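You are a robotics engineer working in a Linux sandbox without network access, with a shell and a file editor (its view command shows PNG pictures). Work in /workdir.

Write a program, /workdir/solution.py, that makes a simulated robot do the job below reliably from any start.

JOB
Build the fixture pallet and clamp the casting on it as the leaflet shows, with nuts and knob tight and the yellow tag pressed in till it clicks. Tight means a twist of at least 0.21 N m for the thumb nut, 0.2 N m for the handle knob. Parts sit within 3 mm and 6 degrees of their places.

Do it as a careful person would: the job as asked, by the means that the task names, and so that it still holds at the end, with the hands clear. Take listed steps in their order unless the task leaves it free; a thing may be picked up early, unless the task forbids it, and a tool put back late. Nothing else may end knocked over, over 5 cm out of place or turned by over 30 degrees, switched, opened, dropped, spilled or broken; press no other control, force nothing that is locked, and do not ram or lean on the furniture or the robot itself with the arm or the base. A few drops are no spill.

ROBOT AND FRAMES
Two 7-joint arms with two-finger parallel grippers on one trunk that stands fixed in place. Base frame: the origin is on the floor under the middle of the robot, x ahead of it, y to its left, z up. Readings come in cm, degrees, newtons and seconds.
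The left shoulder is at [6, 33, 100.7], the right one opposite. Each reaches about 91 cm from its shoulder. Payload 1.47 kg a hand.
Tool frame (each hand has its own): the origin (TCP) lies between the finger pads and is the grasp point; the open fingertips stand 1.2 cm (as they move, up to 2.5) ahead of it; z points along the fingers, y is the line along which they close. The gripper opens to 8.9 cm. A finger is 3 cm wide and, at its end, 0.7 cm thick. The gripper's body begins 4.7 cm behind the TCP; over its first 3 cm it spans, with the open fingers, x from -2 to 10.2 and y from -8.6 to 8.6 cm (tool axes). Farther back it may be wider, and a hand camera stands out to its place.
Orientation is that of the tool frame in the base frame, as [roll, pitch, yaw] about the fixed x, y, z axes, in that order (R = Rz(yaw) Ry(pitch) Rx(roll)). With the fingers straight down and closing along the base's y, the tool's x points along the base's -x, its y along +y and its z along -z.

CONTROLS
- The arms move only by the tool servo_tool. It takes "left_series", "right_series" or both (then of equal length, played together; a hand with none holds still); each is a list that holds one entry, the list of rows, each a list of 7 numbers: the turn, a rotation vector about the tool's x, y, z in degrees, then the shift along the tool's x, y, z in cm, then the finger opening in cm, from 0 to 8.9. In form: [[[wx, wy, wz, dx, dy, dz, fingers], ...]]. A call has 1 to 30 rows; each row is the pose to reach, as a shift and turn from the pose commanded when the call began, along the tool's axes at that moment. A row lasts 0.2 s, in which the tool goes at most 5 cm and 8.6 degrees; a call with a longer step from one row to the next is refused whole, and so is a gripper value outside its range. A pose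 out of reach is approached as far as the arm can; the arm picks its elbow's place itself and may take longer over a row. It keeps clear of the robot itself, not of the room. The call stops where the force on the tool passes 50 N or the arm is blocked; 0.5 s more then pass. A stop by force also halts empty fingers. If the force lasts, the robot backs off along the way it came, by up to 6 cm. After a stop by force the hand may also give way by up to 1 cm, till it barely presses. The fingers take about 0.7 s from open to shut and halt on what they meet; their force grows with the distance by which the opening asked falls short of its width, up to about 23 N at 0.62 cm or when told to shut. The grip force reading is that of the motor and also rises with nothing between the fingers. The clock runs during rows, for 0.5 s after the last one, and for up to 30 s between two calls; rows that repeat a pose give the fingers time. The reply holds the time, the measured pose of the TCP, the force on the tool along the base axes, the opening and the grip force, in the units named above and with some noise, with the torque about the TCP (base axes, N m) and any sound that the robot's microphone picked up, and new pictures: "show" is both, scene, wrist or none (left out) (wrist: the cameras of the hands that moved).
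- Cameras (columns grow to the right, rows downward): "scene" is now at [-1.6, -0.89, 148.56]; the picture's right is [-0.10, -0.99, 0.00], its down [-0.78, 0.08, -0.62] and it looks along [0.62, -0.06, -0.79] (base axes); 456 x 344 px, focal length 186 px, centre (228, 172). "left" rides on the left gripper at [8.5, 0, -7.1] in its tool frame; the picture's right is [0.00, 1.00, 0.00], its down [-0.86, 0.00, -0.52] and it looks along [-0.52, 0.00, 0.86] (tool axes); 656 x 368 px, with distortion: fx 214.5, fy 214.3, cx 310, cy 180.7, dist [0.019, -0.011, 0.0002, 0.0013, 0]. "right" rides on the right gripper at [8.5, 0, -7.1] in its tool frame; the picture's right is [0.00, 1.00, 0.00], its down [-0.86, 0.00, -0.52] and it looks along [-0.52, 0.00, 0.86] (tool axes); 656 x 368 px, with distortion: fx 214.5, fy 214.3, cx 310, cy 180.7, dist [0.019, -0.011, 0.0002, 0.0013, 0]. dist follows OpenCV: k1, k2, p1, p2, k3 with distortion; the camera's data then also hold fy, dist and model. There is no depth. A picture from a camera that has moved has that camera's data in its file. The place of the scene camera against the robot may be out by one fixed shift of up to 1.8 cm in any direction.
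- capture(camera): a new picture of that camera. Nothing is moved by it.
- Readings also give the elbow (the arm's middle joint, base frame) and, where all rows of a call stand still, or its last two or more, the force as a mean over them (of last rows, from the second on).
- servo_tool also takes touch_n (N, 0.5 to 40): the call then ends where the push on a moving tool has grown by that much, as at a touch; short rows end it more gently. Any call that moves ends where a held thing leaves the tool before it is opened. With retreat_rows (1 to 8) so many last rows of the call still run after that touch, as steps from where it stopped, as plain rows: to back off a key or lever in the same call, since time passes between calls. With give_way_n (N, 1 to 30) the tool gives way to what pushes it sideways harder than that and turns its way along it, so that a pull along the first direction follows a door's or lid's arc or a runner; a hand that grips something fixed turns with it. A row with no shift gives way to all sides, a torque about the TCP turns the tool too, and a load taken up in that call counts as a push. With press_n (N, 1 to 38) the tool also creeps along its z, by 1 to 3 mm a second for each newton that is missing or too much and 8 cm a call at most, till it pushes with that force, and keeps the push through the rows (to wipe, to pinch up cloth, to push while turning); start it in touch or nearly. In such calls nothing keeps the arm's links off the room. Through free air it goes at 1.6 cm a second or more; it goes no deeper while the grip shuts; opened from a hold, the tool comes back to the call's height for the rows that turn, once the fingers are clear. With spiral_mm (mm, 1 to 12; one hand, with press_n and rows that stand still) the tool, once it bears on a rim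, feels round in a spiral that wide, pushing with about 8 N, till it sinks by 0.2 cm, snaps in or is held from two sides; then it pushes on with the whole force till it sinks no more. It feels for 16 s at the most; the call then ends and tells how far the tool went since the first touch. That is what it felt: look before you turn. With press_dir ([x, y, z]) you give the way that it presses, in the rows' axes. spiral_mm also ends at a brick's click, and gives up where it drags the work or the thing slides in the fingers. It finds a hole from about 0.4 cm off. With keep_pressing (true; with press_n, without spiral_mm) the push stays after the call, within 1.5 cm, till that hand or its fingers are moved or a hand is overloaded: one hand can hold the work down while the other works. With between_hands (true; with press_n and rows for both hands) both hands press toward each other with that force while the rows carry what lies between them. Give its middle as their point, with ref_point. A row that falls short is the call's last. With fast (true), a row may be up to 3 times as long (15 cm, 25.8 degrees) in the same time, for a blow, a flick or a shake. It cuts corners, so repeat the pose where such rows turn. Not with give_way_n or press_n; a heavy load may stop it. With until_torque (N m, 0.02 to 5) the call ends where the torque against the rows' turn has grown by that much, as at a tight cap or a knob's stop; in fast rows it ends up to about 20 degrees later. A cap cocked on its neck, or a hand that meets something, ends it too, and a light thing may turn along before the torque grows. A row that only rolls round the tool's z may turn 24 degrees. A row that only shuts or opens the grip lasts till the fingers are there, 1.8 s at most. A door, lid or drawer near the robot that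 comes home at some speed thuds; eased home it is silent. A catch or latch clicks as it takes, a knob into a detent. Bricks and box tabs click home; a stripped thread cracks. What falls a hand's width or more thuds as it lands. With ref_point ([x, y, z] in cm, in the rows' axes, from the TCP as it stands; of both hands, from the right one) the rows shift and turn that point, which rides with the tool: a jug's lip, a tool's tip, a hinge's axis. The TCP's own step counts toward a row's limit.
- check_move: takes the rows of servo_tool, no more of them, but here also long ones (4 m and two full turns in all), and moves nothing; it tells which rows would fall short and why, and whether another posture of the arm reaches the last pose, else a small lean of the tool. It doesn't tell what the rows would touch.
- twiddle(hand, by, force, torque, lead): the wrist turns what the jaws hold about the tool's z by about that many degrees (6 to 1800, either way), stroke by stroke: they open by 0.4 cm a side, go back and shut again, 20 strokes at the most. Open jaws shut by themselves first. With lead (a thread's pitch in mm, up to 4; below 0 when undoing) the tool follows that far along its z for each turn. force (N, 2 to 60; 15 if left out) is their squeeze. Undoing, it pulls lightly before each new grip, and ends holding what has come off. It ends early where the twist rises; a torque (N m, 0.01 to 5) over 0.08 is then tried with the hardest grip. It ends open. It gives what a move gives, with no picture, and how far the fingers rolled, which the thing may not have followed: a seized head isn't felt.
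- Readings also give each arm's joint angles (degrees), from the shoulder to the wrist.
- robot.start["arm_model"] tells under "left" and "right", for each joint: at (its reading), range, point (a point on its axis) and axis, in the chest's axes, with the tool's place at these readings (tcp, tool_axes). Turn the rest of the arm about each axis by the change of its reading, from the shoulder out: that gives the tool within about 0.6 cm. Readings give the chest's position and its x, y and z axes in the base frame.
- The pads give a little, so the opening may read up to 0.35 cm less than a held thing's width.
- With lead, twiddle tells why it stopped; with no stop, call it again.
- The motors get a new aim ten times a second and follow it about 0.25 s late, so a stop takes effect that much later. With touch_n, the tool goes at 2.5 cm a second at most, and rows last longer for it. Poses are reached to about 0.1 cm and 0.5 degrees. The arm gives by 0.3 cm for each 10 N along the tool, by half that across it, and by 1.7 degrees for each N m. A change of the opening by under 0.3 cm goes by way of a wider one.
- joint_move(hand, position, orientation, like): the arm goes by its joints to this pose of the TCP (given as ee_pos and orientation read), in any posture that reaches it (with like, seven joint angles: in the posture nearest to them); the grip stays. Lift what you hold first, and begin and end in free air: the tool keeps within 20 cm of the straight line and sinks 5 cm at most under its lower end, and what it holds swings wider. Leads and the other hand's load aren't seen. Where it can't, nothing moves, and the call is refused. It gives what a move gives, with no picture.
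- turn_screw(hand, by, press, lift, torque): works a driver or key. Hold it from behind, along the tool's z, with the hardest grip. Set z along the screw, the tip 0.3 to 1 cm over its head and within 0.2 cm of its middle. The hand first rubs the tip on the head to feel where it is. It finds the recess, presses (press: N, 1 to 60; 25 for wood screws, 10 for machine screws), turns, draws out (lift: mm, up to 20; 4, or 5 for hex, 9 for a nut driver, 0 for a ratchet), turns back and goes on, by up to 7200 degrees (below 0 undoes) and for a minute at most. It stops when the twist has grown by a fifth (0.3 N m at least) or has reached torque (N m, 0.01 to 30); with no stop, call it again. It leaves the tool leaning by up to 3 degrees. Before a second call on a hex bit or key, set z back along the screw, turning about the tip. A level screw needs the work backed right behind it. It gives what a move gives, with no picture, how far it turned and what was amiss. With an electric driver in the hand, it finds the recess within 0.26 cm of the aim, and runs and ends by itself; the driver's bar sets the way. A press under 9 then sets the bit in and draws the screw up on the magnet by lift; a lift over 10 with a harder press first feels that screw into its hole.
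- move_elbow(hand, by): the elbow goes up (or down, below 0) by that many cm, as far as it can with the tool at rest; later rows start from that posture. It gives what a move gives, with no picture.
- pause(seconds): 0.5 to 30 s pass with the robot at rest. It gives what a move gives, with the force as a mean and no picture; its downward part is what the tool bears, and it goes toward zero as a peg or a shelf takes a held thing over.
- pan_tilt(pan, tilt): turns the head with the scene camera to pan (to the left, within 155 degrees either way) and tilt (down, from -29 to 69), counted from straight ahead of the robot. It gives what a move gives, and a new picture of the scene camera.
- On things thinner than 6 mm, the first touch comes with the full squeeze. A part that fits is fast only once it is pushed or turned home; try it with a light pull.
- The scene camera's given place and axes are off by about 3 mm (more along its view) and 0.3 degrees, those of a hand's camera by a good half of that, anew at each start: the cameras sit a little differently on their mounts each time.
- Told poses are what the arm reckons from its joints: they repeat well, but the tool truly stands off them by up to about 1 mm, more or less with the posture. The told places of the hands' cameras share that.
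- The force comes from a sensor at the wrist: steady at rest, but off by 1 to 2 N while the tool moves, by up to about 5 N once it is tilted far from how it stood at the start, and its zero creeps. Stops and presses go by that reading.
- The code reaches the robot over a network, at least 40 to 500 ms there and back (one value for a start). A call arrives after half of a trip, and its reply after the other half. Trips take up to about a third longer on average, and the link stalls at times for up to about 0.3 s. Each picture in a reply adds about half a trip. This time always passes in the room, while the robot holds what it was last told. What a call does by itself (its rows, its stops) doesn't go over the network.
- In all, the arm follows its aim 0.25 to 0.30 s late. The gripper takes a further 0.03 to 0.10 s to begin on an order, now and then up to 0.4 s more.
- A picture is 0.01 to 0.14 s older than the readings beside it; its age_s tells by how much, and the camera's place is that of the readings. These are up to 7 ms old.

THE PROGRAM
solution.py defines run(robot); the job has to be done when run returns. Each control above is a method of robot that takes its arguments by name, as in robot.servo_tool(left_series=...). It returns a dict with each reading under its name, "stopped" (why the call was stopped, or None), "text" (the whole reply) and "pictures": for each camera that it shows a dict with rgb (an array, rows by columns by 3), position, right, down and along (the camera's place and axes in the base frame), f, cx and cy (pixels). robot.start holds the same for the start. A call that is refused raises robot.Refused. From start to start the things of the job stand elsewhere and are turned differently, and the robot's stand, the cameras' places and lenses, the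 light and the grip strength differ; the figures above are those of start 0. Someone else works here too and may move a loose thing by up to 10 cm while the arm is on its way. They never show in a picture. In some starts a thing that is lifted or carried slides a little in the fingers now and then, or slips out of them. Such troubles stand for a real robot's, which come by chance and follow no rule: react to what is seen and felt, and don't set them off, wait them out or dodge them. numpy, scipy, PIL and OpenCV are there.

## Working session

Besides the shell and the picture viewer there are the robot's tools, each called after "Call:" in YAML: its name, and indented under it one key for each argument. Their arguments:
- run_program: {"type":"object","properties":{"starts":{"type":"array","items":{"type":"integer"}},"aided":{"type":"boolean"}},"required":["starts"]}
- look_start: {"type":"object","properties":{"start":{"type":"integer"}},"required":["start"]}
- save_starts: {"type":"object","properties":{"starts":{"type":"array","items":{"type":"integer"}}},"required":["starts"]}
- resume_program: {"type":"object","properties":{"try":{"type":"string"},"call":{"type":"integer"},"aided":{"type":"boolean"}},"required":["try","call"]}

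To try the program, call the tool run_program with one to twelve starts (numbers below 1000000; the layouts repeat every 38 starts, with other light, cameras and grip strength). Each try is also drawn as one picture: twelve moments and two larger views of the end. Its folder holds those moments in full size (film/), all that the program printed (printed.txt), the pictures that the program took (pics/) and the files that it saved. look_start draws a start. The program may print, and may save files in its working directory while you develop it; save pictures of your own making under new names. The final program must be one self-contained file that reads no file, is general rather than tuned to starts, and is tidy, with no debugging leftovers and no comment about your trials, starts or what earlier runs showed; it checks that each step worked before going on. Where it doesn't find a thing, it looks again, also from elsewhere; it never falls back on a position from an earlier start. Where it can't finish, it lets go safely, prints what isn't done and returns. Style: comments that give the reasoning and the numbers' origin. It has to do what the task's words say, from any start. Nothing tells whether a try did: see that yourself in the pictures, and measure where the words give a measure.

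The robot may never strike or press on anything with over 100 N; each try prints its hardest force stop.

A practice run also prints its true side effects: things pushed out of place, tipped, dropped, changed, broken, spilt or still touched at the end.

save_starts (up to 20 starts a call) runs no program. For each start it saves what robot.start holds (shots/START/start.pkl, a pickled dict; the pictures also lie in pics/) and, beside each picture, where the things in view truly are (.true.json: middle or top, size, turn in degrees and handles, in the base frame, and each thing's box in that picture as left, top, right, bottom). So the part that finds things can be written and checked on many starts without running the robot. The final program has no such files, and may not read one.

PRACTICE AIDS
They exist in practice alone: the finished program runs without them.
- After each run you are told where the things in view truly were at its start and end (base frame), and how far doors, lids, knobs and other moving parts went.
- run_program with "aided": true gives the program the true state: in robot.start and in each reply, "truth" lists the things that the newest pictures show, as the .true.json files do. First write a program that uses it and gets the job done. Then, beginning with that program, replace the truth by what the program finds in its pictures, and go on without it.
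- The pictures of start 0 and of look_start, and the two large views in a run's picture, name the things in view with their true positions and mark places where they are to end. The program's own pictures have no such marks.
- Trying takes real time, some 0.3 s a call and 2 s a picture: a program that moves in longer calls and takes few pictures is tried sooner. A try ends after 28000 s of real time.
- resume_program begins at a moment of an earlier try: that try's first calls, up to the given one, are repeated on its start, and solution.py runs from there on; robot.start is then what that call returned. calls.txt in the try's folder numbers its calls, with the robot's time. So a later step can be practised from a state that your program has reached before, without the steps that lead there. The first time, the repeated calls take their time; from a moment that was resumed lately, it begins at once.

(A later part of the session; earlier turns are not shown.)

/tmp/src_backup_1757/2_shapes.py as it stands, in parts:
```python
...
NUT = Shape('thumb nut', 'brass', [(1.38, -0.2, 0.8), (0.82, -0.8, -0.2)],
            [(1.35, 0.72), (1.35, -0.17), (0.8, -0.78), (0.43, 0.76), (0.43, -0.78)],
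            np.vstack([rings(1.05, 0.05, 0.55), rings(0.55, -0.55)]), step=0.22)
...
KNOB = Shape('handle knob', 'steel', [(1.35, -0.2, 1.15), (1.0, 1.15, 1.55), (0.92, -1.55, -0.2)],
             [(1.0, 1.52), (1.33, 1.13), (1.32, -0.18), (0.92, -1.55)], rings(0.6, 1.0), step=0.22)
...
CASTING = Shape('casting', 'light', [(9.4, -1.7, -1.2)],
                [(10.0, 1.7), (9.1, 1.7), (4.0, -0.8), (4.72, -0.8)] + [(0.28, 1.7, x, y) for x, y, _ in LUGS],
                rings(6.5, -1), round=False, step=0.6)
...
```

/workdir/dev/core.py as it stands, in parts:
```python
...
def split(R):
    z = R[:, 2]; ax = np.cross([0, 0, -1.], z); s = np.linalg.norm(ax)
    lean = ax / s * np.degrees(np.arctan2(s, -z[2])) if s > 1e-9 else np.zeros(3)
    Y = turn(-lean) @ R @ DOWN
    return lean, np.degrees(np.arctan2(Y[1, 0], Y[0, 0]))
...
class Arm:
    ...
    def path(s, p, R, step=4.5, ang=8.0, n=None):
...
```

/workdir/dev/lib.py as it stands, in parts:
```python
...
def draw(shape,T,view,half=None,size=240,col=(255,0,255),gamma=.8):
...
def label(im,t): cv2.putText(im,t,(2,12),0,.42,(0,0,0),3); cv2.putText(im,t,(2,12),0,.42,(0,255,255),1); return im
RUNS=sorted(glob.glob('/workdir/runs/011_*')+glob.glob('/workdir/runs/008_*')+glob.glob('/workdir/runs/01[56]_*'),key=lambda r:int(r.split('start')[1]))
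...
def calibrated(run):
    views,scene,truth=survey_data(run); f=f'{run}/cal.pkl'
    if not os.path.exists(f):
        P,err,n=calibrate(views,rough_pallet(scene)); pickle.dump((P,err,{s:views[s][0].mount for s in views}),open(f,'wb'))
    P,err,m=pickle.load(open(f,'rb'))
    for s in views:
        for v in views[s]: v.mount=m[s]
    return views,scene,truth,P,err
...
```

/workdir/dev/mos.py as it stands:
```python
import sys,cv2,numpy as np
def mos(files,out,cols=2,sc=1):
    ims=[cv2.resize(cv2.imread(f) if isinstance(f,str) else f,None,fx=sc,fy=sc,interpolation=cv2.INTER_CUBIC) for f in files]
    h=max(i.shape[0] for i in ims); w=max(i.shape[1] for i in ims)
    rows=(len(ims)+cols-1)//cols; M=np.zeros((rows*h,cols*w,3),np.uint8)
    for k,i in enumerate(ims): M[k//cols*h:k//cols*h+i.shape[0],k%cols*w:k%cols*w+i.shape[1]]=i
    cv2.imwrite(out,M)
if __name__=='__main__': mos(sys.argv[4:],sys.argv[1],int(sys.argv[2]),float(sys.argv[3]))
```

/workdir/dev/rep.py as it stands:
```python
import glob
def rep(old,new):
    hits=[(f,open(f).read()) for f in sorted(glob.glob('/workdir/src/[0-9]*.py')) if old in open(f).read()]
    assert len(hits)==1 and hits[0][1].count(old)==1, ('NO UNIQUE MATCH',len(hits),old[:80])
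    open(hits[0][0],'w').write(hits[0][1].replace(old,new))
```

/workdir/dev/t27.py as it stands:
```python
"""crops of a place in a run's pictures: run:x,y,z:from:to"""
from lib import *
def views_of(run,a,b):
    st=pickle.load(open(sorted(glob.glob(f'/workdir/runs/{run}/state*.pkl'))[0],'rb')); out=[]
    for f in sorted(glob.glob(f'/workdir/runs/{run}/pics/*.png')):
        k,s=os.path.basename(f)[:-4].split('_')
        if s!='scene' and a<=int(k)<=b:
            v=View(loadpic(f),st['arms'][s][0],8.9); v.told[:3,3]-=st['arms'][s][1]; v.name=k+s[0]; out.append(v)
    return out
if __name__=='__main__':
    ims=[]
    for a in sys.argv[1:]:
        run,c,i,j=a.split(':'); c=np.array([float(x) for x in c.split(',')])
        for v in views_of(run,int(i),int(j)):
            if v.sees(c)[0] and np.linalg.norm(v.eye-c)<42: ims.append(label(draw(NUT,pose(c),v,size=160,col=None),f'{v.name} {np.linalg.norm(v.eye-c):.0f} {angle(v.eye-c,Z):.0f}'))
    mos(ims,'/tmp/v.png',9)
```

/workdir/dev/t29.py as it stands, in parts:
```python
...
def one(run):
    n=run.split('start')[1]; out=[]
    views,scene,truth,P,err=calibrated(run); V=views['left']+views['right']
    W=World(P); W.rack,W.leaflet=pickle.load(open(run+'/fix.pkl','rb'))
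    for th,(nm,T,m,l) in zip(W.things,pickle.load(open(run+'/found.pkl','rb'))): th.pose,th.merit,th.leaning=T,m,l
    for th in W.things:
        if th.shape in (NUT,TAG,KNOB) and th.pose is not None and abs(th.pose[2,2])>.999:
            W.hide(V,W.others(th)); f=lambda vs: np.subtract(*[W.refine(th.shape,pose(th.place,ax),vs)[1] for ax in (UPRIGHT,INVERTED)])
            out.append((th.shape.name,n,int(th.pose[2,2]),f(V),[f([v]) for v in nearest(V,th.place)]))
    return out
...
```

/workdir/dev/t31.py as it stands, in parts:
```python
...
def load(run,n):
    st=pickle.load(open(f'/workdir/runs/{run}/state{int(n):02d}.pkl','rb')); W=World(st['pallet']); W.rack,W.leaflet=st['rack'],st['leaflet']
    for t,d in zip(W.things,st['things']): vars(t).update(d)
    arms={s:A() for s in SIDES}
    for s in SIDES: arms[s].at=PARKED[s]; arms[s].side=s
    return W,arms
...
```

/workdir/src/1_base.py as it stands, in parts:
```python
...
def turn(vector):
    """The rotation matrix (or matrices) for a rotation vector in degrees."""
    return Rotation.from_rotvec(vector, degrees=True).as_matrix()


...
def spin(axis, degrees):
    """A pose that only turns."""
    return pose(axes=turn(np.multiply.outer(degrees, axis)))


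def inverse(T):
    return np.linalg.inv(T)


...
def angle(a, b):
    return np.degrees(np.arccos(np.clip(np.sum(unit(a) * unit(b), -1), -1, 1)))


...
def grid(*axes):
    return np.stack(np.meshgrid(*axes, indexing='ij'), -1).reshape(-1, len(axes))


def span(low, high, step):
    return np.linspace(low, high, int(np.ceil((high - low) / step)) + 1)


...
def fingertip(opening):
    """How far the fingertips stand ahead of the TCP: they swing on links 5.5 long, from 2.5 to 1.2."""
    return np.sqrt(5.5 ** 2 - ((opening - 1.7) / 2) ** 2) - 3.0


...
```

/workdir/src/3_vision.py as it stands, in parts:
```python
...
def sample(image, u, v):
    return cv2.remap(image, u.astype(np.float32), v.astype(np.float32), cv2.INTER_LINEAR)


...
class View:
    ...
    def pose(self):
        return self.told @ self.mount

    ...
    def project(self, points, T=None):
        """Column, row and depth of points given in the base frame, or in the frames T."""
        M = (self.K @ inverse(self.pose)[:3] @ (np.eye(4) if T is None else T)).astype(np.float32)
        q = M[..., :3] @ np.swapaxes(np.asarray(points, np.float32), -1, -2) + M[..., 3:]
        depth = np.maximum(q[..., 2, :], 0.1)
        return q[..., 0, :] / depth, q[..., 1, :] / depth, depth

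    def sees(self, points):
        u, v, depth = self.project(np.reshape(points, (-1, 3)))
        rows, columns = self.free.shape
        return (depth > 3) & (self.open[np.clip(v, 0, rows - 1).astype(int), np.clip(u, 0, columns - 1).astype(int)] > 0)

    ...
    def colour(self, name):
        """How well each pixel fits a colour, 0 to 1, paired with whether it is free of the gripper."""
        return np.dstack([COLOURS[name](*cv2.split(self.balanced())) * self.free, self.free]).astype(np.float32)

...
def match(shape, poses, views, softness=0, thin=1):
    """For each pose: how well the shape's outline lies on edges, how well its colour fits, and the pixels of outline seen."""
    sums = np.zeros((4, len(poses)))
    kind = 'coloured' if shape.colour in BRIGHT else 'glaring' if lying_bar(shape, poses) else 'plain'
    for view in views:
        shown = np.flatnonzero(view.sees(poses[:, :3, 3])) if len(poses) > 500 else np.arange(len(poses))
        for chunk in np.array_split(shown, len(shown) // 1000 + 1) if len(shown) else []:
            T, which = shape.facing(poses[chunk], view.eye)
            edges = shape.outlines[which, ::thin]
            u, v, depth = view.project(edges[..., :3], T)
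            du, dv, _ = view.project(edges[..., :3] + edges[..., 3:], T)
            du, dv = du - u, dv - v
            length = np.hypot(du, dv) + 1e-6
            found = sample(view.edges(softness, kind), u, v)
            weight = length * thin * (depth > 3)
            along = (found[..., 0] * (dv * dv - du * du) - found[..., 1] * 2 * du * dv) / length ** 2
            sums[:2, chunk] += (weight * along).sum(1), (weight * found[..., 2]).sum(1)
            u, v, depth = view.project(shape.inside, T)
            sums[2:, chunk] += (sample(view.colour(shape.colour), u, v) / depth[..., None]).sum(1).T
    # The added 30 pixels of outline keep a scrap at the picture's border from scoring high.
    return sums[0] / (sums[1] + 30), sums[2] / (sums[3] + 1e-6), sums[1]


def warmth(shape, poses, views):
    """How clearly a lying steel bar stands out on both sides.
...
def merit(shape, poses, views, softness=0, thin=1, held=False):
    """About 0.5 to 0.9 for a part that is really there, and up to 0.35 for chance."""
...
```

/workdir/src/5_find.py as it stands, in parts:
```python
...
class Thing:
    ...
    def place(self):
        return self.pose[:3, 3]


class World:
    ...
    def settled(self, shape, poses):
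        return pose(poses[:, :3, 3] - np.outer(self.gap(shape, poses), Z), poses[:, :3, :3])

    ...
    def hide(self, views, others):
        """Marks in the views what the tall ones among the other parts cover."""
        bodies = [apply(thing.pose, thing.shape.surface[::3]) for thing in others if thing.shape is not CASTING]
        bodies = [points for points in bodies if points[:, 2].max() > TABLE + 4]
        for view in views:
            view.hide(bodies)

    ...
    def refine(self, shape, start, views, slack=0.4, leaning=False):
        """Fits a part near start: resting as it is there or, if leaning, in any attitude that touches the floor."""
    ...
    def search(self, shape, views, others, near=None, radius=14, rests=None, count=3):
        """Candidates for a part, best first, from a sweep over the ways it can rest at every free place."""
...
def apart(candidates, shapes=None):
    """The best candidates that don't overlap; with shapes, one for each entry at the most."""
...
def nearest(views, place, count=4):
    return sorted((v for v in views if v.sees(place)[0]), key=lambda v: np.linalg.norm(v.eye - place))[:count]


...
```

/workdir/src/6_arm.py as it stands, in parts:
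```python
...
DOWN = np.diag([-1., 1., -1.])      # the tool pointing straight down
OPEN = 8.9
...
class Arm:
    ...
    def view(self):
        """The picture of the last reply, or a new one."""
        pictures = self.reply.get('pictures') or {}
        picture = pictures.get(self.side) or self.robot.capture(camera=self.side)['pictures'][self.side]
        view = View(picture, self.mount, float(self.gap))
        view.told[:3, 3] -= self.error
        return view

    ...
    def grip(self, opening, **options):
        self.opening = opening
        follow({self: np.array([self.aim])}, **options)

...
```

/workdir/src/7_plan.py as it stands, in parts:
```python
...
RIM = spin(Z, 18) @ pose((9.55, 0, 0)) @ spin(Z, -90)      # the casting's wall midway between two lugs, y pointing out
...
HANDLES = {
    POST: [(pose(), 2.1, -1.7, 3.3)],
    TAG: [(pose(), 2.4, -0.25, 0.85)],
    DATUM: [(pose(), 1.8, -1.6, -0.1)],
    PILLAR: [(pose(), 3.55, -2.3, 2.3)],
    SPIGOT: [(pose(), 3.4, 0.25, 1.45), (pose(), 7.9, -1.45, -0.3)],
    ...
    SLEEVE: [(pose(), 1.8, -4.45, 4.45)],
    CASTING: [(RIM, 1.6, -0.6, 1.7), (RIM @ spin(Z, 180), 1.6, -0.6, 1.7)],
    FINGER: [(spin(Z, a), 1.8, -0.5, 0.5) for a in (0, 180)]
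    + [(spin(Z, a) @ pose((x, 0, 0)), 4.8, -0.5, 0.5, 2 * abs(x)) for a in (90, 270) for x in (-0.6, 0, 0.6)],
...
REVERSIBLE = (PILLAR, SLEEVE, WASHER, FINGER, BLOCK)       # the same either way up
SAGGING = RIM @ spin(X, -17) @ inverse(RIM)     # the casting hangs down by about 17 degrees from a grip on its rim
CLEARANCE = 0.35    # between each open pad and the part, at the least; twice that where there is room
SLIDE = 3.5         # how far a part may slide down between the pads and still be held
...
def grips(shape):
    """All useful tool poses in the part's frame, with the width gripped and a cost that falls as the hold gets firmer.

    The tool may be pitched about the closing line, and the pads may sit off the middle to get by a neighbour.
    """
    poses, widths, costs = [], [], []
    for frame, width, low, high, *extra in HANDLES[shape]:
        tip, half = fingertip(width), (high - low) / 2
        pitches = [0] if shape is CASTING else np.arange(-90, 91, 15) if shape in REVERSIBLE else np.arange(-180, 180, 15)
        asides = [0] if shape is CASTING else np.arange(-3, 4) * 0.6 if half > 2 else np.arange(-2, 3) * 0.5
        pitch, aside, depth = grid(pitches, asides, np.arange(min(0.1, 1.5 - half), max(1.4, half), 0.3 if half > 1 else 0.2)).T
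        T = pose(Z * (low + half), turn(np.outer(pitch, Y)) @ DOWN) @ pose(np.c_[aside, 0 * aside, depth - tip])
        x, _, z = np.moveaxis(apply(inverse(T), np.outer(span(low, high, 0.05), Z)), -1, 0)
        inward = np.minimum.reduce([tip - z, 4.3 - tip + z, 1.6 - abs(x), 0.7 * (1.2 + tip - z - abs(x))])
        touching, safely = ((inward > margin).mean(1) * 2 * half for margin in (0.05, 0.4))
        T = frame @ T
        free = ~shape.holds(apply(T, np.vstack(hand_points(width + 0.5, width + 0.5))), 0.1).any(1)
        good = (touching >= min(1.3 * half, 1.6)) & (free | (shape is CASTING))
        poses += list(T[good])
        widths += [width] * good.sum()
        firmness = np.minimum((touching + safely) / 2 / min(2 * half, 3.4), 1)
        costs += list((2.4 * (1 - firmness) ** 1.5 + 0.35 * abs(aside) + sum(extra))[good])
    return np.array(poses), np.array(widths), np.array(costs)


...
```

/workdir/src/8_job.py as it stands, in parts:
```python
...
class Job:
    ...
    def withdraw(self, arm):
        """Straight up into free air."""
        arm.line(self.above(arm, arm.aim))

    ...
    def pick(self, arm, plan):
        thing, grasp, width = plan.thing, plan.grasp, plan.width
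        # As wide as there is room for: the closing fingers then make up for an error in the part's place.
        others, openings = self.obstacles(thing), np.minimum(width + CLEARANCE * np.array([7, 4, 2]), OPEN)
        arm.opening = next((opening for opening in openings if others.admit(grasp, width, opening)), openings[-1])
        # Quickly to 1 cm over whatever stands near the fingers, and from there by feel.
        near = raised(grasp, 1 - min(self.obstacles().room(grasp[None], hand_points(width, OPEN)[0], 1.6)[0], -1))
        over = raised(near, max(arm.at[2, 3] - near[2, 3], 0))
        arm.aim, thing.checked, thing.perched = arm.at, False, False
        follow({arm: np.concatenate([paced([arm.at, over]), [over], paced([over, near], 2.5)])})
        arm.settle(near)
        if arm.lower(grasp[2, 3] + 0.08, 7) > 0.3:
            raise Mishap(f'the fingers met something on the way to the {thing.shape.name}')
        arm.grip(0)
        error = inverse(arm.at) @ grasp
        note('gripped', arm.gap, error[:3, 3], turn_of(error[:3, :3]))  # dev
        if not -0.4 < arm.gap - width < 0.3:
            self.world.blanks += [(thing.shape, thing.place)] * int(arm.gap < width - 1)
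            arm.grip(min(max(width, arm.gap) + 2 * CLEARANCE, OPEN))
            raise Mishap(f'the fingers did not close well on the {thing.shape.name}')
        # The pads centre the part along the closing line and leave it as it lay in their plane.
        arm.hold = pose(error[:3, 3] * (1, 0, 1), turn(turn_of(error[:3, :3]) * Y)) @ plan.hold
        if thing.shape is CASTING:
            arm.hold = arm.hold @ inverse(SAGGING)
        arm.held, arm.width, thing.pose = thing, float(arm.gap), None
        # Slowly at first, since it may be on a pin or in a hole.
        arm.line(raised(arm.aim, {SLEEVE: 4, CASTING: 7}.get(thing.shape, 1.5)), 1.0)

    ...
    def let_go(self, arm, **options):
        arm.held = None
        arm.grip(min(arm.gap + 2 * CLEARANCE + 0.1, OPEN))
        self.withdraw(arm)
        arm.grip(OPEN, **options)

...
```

```bash
cd /workdir; cat > /tmp/e.py <<'EOF'
from rep import rep
# 1. casting grip
rep("""    CASTING: [(RIM, 1.6, -0.6, 1.7), (RIM @ spin(Z, 180), 1.6, -0.6, 1.7)],
""", "")
rep("""SAGGING = RIM @ spin(X, -17) @ inverse(RIM)     # the casting hangs down by about 17 degrees from a grip on its rim
""", """SAGGING = RIM @ spin(X, -5) @ inverse(RIM)      # the casting hangs down by about 5 degrees from a grip on its wall
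SLANT = 0.8         # the casting's wall is that much thinner than the room it takes between the open pads
""")
rep("""    poses, widths, costs = [], [], []
    for frame, width, low, high, *extra in HANDLES[shape]:
        tip, half = fingertip(width), (high - low) / 2
        pitches = [0] if shape is CASTING else np.arange(-90, 91, 15) if shape in REVERSIBLE else np.arange(-180, 180, 15)
        asides = [0] if shape is CASTING else np.arange(-3, 4) * 0.6 if half > 2 else np.arange(-2, 3) * 0.5
""", """    if shape is CASTING:    # it prises the pads apart unless they slant like its wall and reach down to its floor
        tips = RIM @ pose((0, -0.6, -1.15)) @ spin(X, -8) @ spin(Z, [0, 180]) @ pose(axes=DOWN)
        return tips @ pose(-fingertip(1.2) * Z), np.full(2, 1.2 + SLANT), np.zeros(2)
    poses, widths, costs = [], [], []
    for frame, width, low, high, *extra in HANDLES[shape]:
        tip, half = fingertip(width), (high - low) / 2
        pitches = np.arange(-90, 91, 15) if shape in REVERSIBLE else np.arange(-180, 180, 15)
        asides = np.arange(-3, 4) * 0.6 if half > 2 else np.arange(-2, 3) * 0.5
""")
rep("good = (touching >= min(1.3 * half, 1.6)) & (free | (shape is CASTING))", "good = (touching >= min(1.3 * half, 1.6) - 0.05) & free")
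rep("""        if not -0.4 < arm.gap - width < 0.3:
""", """        if not -0.4 < arm.gap + SLANT * (thing.shape is CASTING) - width < 0.3:
""")
rep("""        arm.held = None
        arm.grip(min(arm.gap + 2 * CLEARANCE + 0.1, OPEN))
        self.withdraw(arm)
""", """        extra, arm.held = 1.8 * SLANT if arm.held and arm.held.shape is CASTING else 0.1, None
        arm.grip(min(arm.gap + 2 * CLEARANCE + extra, OPEN))
        self.withdraw(arm)
""")
# 2. datum from above
rep("""            sums[2:, chunk] += (sample(view.colour(shape.colour), u, v) / depth[..., None]).sum(1).T
""", """            found = sample(view.colour(shape.colour), u, v)
            if shape.ball:      # from above, the bright ball hides the dark body
                found[which >= 26, :, 0] = 0.75 * found[which >= 26, :, 1]
            sums[2:, chunk] += (found / depth[..., None]).sum(1).T
""")
EOF
cd dev; PYTHONPATH=. python /tmp/e.py; grep -n "survey again\|=== step 1[01]" ../runs/019_start9/notes.txt | cut -c1-60 | tail -12; grep -n "^4[45][0-9] " ../runs/019_start9/calls.txt | head -3; ls ../runs/019_start9/pics/*.png | wc -l;  ls ../runs/019_start9/pics/ | sed -n 700,706p
```

```text
241:[234 828s cpu214] survey again rack (array([ 59.12, -23.
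335:[293 1131s cpu286] survey again rack (array([ 59.12, -23
448:[432 1528s cpu312] === step 10 handle knob real 1796
459:[458 1607s cpu342] survey again rack (array([ 59.15, -23
491:[481 1718s cpu371] survey again rack (array([ 59.13, -23
519:[505 1834s cpu398] survey again rack (array([ 59.13, -23
547:[528 1943s cpu434] survey again rack (array([ 59.13, -23
576:[549 2032s cpu472] survey again rack (array([ 59.13, -23
603:[572 2148s cpu507] survey again rack (array([ 59.13, -23
629:[576 2183s cpu508] === step 11 clamp sleeve real 2565
697:[686 2501s cpu564] survey again rack (array([ 59.13, -23
720:[699 2578s cpu590] survey again rack (array([ 59.13, -23
440:440 1546.8 s servo_tool
441:441 1548.0 s servo_tool
442:442 1549.8 s servo_tool
403
677_right.png
683_right.json
683_right.png
684_right.json
684_right.png
697_right.json
697_right.png
```

```bash
cd /workdir/dev; cat > t32.py <<'EOF'
"""candidates for a shape in a run's pictures: run:state:shape:from:to[:x,y,r]"""
from lib import *
from t27 import views_of
from t31 import load
def note(*a): pass
def setup(run,n,name,i,j):
    W,arms=load(run,n); shape=globals()[name]
    first=views_of(run,3,12)[-18:]
    W.first=first; W0,_=load(run,0); W.began=[(t.shape,t.place) for t in W0.others()]
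    return W,shape,views_of(run,int(i),int(j))
if __name__=='__main__':
    ims=[]
    for a in sys.argv[1:]:
        run,n,name,i,j,*c=a.split(':'); W,shape,views=setup(run,n,name,i,j)
        others=[t for t in W.others() if t.placed or t.shape is not shape]; W.hide(views,others); t0=time.time()
        near,r=(None,14) if not c else (np.array(eval(c[0])[:2]+(0,)),eval(c[0])[2])
        found=apart(W.search(shape,views,others,near,r,count=4)); print(a,len(views),f'{time.time()-t0:.0f}s')
        for t in found[:6]:
            old=nearest(W.first,t.place); 
            print('  ',t.place,t.pose[:3,2],f'm {t.merit:.2f} old {merit(shape,t.pose[None],old)[0] if old else -9:.2f} warm {warmth(shape,t.pose[None],nearest(views,t.place))[0]:.2f}')
            ims.append(label(draw(shape,t.pose,nearest(views,t.place)[0],size=150),f'{t.merit:.2f} {t.place[0]:.0f},{t.place[1]:.0f}'))
        ims+= [ims[-1]*0]*(-len(ims)%6)
    mos(ims,'/tmp/v.png',6)
EOF
python t32.py 019_start9:10:KNOB:449:458 019_start9:10:KNOB:472:481 019_start9:10:KNOB:563:572 019_start13:10:KNOB:576:585 019_start19:10:KNOB:503:512
```

```text
019_start9:10:KNOB:449:458 0 0sTraceback (most recent call last):
  File "/workdir/dev/t32.py", line 22, in <module>
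    ims+= [ims[-1]*0]*(-len(ims)%6)
           ~~~^^^^
IndexError: list index out of range
```

View /tmp/v.png

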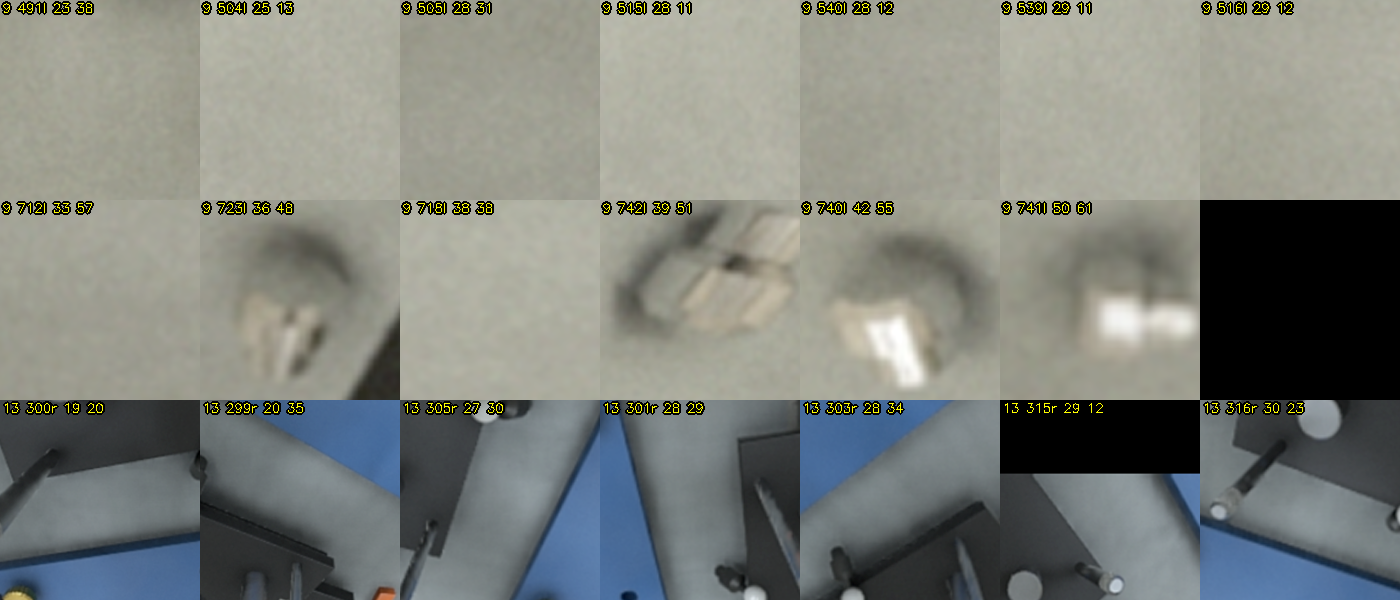

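```bash
cd /workdir/dev; cat > q.py <<'EOF'
import glob,os,sys
for run in sys.argv[1:]:
    fs=sorted(os.path.basename(f)[:-4] for f in glob.glob(f'/workdir/runs/{run}/pics/*.png'))
    both=sorted(int(f[:3]) for f in fs if f.endswith('left') and f[:3]+'_right' in fs)
    print(run,[k for k in both if k-1 not in both],len(fs),fs[-1],fs[:8])
EOF
python q.py 019_start9 019_start13 019_start19 019_start1; tail -2 ../runs/019_start9/calls.txt; head -14 ../runs/019_start9/calls.txt | tail -4;  sed -n 440,450p ../runs/019_start9/calls.txt
```

```text
019_start9 [0, 5, 8, 11, 14, 17, 133, 135, 141, 161, 169, 187, 196, 246, 253, 272, 281, 337, 508, 514, 533, 558, 582, 604, 628, 745, 758, 766] 403 767_right ['000_left', '000_right', '000_scene', '004_scene', '005_left', '005_right', '006_left', '006_right']
019_start13 [0, 4, 8, 11, 13, 16, 98, 100, 106, 162, 167, 308, 324, 340, 356, 368, 414, 418, 475, 508, 528, 606, 638, 784, 825] 410 829_right ['000_left', '000_right', '000_scene', '003_scene', '004_left', '004_right', '005_left', '005_right']
019_start19 [0, 4, 7, 10, 13, 16, 99, 104, 108, 177, 186, 215, 227, 229, 244, 253, 261, 273, 364, 532, 564, 584, 604] 416 792_left ['000_left', '000_right', '000_scene', '003_scene', '004_left', '004_right', '005_left', '005_right']
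019_start1 [0, 5, 9, 12, 14, 17, 131, 137, 145, 151, 557, 597, 652, 655] 237 742_right ['000_left', '000_right', '000_scene', '004_scene', '005_left', '005_right', '006_left', '006_right']
699 2577.9 s servo_tool
700 2604.6 s servo_tool
11 36.3 s servo_tool
12 42.1 s servo_tool
13 64.5 s servo_tool
14 68.5 s servo_tool
440 1546.8 s servo_tool
441 1548.0 s servo_tool
442 1549.8 s servo_tool
443 1551.0 s servo_tool
444 1552.1 s servo_tool
445 1554.3 s servo_tool
446 1559.8 s servo_tool
447 1565.0 s servo_tool
448 1571.6 s servo_tool
449 1573.4 s servo_tool
450 1575.9 s servo_tool
```

```bash
cd /workdir/dev; cat > t32.py <<'EOF'
"""candidates for a shape in a run's k-th survey: run:state:shape:k[:x,y,r]"""
from lib import *
from t27 import views_of
from t31 import load
def note(*a): pass
@functools.cache
def ranges(run):
    js=[(int(os.path.basename(f)[:3]),np.array(json.load(open(f))['position'])) for f in sorted(glob.glob(f'/workdir/runs/{run}/pics/*_left.json'))][1:]
    return [(js[i][0],js[i+8][0]) for i in range(len(js)-8) if np.linalg.norm(js[i][1]-js[0][1])<2 and np.linalg.norm(js[i+1][1]-js[1][1])<2]
def setup(run,n,k):
    W,arms=load(run,n); W0,_=load(run,0)
    W.first=views_of(run,*ranges(run)[0]); W.began=[(t.shape,t.place) for t in W0.others()]
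    return W,views_of(run,*ranges(run)[int(k)])
if __name__=='__main__':
    ims=[]
    for a in sys.argv[1:]:
        if ':' not in a: print(a,ranges(a)); continue
        run,n,name,k,*c=a.split(':'); W,views=setup(run,n,k); shape=globals()[name]
        others=[t for t in W.others() if t.placed or t.shape is not shape]; W.hide(views,others); t0=time.time()
        near,r=(None,14) if not c else (np.array(eval(c[0])[:2]+(0,)),eval(c[0])[2])
        found=apart(W.search(shape,views,others,near,r,count=4)); print(a,len(views),f'{time.time()-t0:.0f}s')
        for t in found[:6]:
            old=nearest(W.first,t.place); 
            print('  ',t.place,t.pose[:3,2],f'm {t.merit:.2f} old {merit(shape,t.pose[None],old)[0] if old else -9:.2f} warm {warmth(shape,t.pose[None],nearest(views,t.place))[0]:.2f}')
            ims.append(label(draw(shape,t.pose,nearest(views,t.place)[0],size=150),f'{t.merit:.2f} {t.place[0]:.0f},{t.place[1]:.0f}'))
        ims+= [ims[-1]*0]*(-len(ims)%6)
    if ims: mos(ims,'/tmp/v.png',6)
EOF
python t32.py 019_start9 019_start13 019_start19 019_start1; for s in 9 13 19 1; do grep -h "^\[.*survey again\|=== step" ../runs/019_start$s/notes.txt | awk '/step/{s=$6} /again/{printf "%d:s%s ", ++k, s}'; echo; done
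```

```text
019_start9 [(5, 17), (133, 143), (161, 170), (187, 196), (246, 255), (272, 281), (337, 345), (508, 517), (533, 541), (558, 566), (582, 590), (604, 612), (628, 636), (745, 753), (758, 767)]
019_start13 [(4, 16), (98, 108), (162, 171), (308, 316), (324, 332), (340, 348), (356, 364), (368, 376), (414, 423), (475, 483), (508, 516), (528, 536), (606, 614), (638, 646), (784, 792)]
019_start19 [(4, 16), (99, 109), (177, 186), (215, 223), (227, 236), (244, 253), (261, 269), (273, 281), (364, 372), (532, 540), (564, 572), (584, 592), (604, 612)]
019_start1 [(5, 17), (131, 140), (145, 154), (557, 565), (597, 605), (652, 661)]
1:s3 2:s3 3:s3 4:s4 5:s5 6:s5 7:s10 8:s10 9:s10 10:s10 11:s10 12:s10 13:s13 14:s13 
1:s2 2:s2 3:s4 4:s4 5:s4 6:s4 7:s4 8:s5 9:s7 10:s7 11:s7 12:s9 13:s10 14:s14 
1:s2 2:s3 3:s4 4:s4 5:s4 6:s4 7:s4 8:s5 9:s9 10:s10 11:s10 12:s10 
1:s3 2:s3 3:s14 4:s15 5:s17 
```

```bash
cd /workdir/dev; python t32.py 019_start9:10:KNOB:7 019_start9:10:KNOB:12 019_start9:13:KNOB:14 019_start13:10:KNOB:13 019_start19:10:KNOB:10
```

```text
019_start9:10:KNOB:7 18 4s
   [93.31 30.79 75.35] [ 0.44 -0.9   0.  ] m 0.36 old 0.28 warm -0.21
   [52.63 32.38 75.55] [ 0. -0. -1.] m 0.19 old 0.00 warm 0.30
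   [52.44 12.07 78.55] [0.19 0.98 0.  ] m 0.18 old 0.17 warm 0.15
   [ 94.83 -52.75  75.55] [ 0. -0. -1.] m 0.13 old 0.11 warm 0.01
   [43.31  4.52 77.82] [-0.98  0.21  0.  ] m 0.11 old 0.08 warm -0.10
019_start9:10:KNOB:12 18 3s
   [93.16 30.75 75.35] [ 0.42 -0.91  0.  ] m 0.34 old 0.27 warm -0.34
   [ 94.39 -50.95  75.55] [0. 0. 1.] m 0.20 old 0.13 warm -0.23
   [52.6  32.47 75.55] [ 0. -0. -1.] m 0.19 old 0.01 warm 0.24
   [52.42 12.11 78.55] [0.25 0.97 0.  ] m 0.19 old 0.17 warm -0.09
   [91.02 29.46 75.55] [0. 0. 1.] m 0.18 old 0.12 warm 0.00
   [45.22  2.25 77.82] [-0.97 -0.25  0.  ] m 0.17 old 0.01 warm 0.00Traceback (most recent call last):
  File "/workdir/dev/t32.py", line 25, in <module>
    ims.append(label(draw(shape,t.pose,nearest(views,t.place)[0],size=150),f'{t.merit:.2f} {t.place[0]:.0f},{t.place[1]:.0f}'))
                                       ~~~~~~~~~~~~~~~~~~~~~~^^^
IndexError: list index out of range
```

View /tmp/v.png

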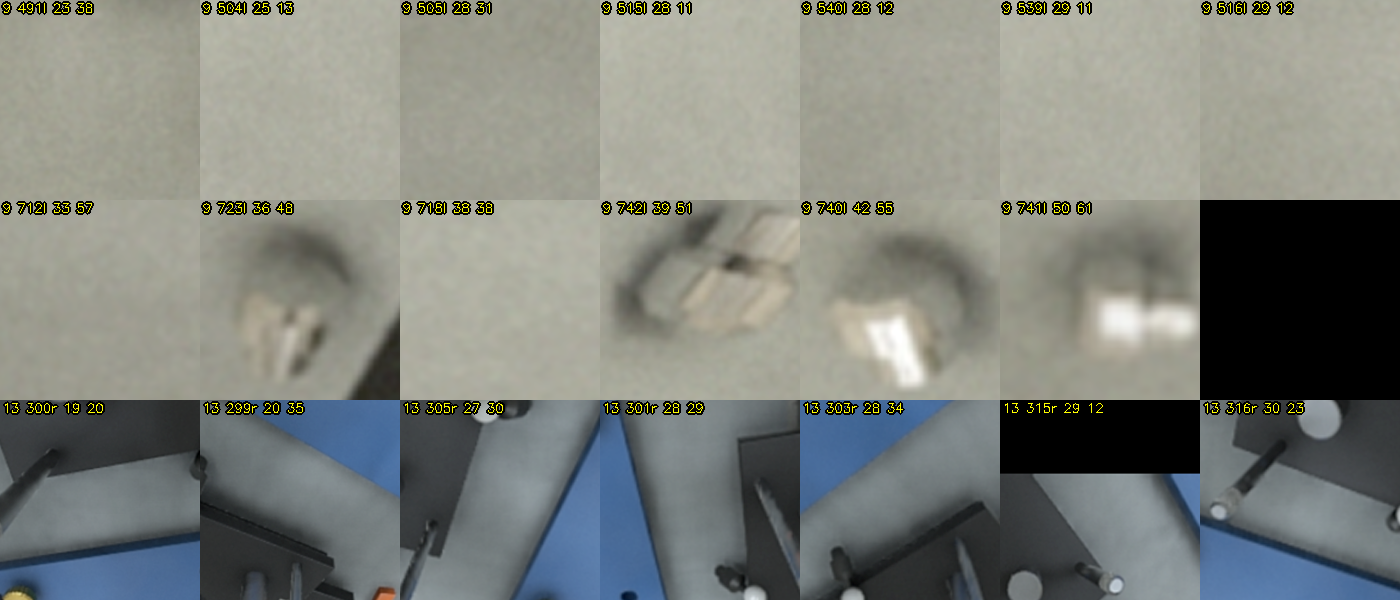

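```bash
cd /workdir/dev; sed -i 's/nearest(views,t.place)\[0\],size=150/(nearest(views,t.place) or views)[0],size=150/' t32.py; python t32.py 019_start9:10:KNOB:7:52,32,5 019_start9:13:KNOB:14 019_start13:10:KNOB:13 019_start19:10:KNOB:10
```

```text
019_start9:10:KNOB:7:52,32,5 18 1s
   [52.64 32.35 75.55] [ 0. -0. -1.] m 0.19 old 0.00 warm 0.30
   [51.57 32.02 75.35] [-0.49 -0.87  0.  ] m 0.12 old 0.00 warm 0.71
   [49.22 34.91 75.55] [ 0. -0. -1.] m 0.03 old -0.01 warm -0.21
   [52.42 27.76 75.55] [0. 0. 1.] m 0.02 old 0.00 warm -0.04
019_start9:13:KNOB:14 18 3s
   [92.29 30.37 75.35] [ 0.49 -0.87  0.  ] m 0.34 old 0.12 warm -0.22
   [48.2  42.62 75.55] [ 0. -0. -1.] m 0.27 old 0.00 warm 0.59
   [72.88 10.78 78.55] [0.71 0.71 0.  ] m 0.24 old -0.23 warm 0.25
   [92.57 28.8  75.35] [ 0.48 -0.88  0.  ] m 0.22 old 0.10 warm -0.05
   [ 94.61 -50.95  75.55] [0. 0. 1.] m 0.20 old 0.13 warm -0.19
   [ 94.89 -52.73  75.55] [ 0. -0. -1.] m 0.14 old 0.11 warm -0.04
019_start13:10:KNOB:13 18 4s
   [52.74 53.77 75.55] [ 0. -0. -1.] m 0.31 old -0.03 warm 0.89
   [58.58 13.38 75.55] [0. 0. 1.] m 0.21 old 0.01 warm 0.11
   [57.04 23.71 75.85] [0.91 0.43 0.  ] m 0.20 old 0.14 warm -0.14
   [55.93 13.79 75.55] [0. 0. 1.] m 0.19 old -0.00 warm 0.17
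   [ 97.04 -58.64  75.55] [0. 0. 1.] m 0.18 old 0.11 warm 0.00
   [51.78  0.8  78.25] [1.   0.02 0.  ] m 0.17 old 0.13 warm 0.13
019_start19:10:KNOB:10 18 3s
   [82.18 19.1  75.35] [0.98 0.18 0.  ] m 0.33 old 0.08 warm 0.00
   [73.65 31.89 75.35] [0.86 0.51 0.  ] m 0.22 old -0.03 warm -0.01
   [74.86 30.13 75.35] [0.88 0.48 0.  ] m 0.20 old 0.01 warm 0.12
   [82.56 21.33 75.55] [ 0. -0. -1.] m 0.19 old 0.06 warm -0.19
   [ 93.5  -10.09  75.55] [0. 0. 1.] m 0.19 old 0.13 warm -0.23
   [53.07 22.09 78.75] [0. 0. 1.] m 0.19 old 0.19 warm -0.11
```

View /tmp/v.png

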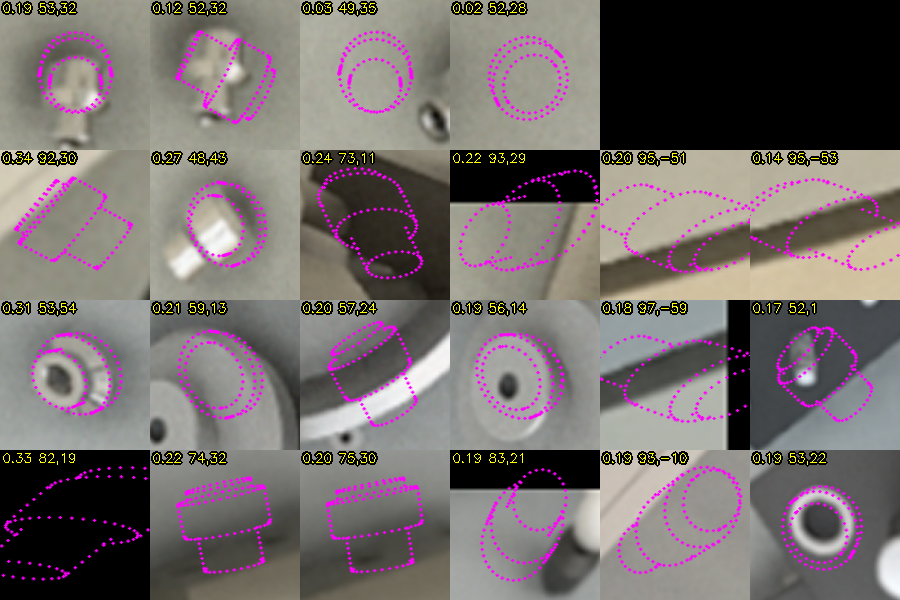

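```bash
cd /workdir/dev; cat > q.py <<'EOF'
from t32 import *
ims=[]
for c,i,j in (((52,32,75.3),492,517),((48.2,42.6,75.3),712,767)):
    c=np.array(c); vs=[v for v in views_of('019_start9',i,j) if v.sees(c)[0] and np.linalg.norm(v.eye-c)<37]
    vs=sorted(vs,key=lambda v:np.linalg.norm(v.eye-c))[:6]
    ims+=[label(draw(NUT,pose(c),v,size=220,col=None,half=3.2*v.K[0,0]/v.project(c[None])[2][0]),f'{v.name} {np.linalg.norm(v.eye-c):.0f} {angle(v.eye-c,Z):.0f}') for v in vs]
    ims+= [ims[-1]*0]*(-len(ims)%6)
mos(ims,'/tmp/v.png',6)
EOF
python q.py
```

```text
(no output)
```

View /tmp/v.png

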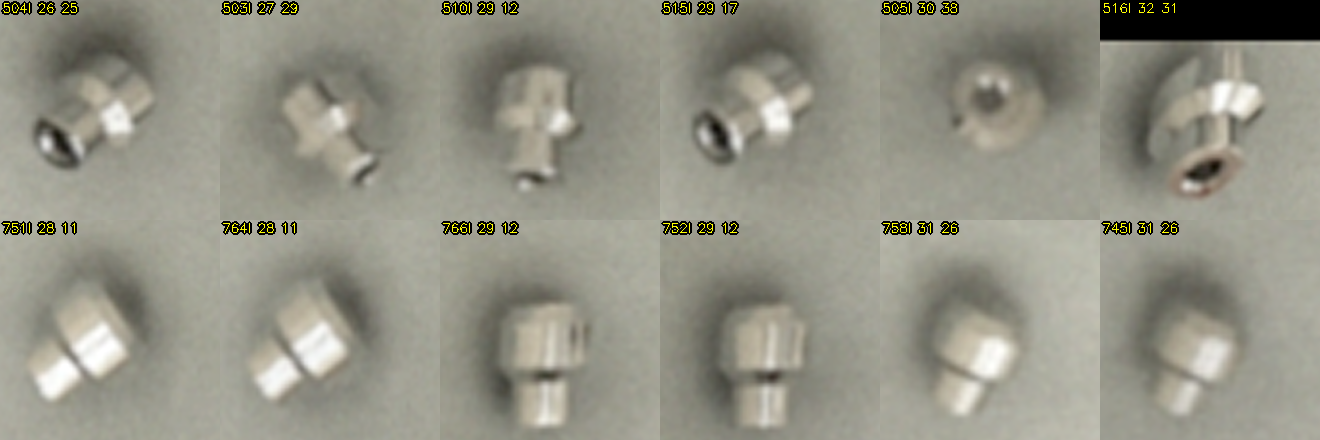

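```bash
cd /workdir/dev; cat > q.py <<'EOF'
from t32 import *
out=[]
for run in RUNS[::2]:
    views,scene,truth,P,err=calibrated(run); views=views['left']+views['right']
    for n,T,m,l in pickle.load(open(run+'/found.pkl','rb')):
        if 'knob' in n and T is not None: out.append(f"{run.split('start')[1]}:{T[2,2]:.0f} m{m:.2f} w{warmth(KNOB,T[None],nearest(views,T[:3,3]))[0]:.2f}")
print(' | '.join(out))
_m=merit
def merit2(shape, poses, views, softness=0, thin=1, held=False):
    return _m(shape,poses,views,softness,thin,held)+0.4*(warmth(shape,poses,views)-0.35)
import lib
ims=[]
for glare in (0,1):
  lib.merit=merit2
  if glare: lib.lying_bar0=lib.lying_bar; 
  for k,c in ((7,(52,32,75.3)),(12,(52,32,75.3)),(14,(48.2,42.6,75.3))):
    W,views=setup('019_start9',10,k); c=np.array(c); vs=nearest(views,c)
    if glare:
        lib.merit=_m; lib.lying_bar=lambda s,p: True
    res=[]
    for tilt in (60,75,90,105,120,135):
        poses=W.settled(KNOB,pose(c+grid(span(-1,1,.3),span(-1,1,.3),[0])[:,None],turn(np.outer(np.arange(0,360,20),Z))@turn(Y*tilt)).reshape(-1,4,4))
        T,s=W.refine(KNOB,poses[lib.merit(KNOB,poses,vs,1.5).argmax()],vs,0.25); res.append((s,tilt,T))
    print(glare,k,[f'{t}:{s:.2f}' for s,t,T in res]); s,t,T=max(res,key=lambda r:r[0])
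    ims+=[label(draw(KNOB,T,v,size=150),f'{t} {s:.2f}') for v in vs[:3]]
mos(ims,'/tmp/v.png',9)
EOF
python q.py
```

```text
0:1 m0.45 w0.94 | 2:1 m0.45 w0.88 | 4:1 m0.47 w0.59 | 6:1 m0.57 w0.73 | 8:1 m0.47 w0.93 | 10:1 m0.49 w0.89 | 12:1 m0.53 w0.52 | 14:1 m0.61 w0.78 | 16:1 m0.52 w0.90 | 18:1 m0.50 w0.78 | 20:1 m0.51 w0.07 | 22:1 m0.55 w0.20 | 24:1 m0.53 w0.53 | 26:1 m0.48 w0.93 | 28:1 m0.49 w0.89 | 30:1 m0.48 w0.93 | 32:1 m0.53 w0.71 | 34:1 m0.60 w0.87 | 36:1 m0.57 w0.89
0 7 ['60:0.41', '75:0.35', '90:0.34', '105:0.35', '120:0.39', '135:0.37']
0 12 ['60:0.44', '75:0.34', '90:0.36', '105:0.37', '120:0.38', '135:0.42']
0 14 ['60:0.35', '75:0.40', '90:0.45', '105:0.47', '120:0.40', '135:0.41']
1 7 ['60:0.46', '75:0.41', '90:0.40', '105:0.41', '120:0.41', '135:0.45']
1 12 ['60:0.51', '75:0.41', '90:0.42', '105:0.44', '120:0.48', '135:0.47']
1 14 ['60:0.47', '75:0.49', '90:0.52', '105:0.55', '120:0.47', '135:0.48']
```

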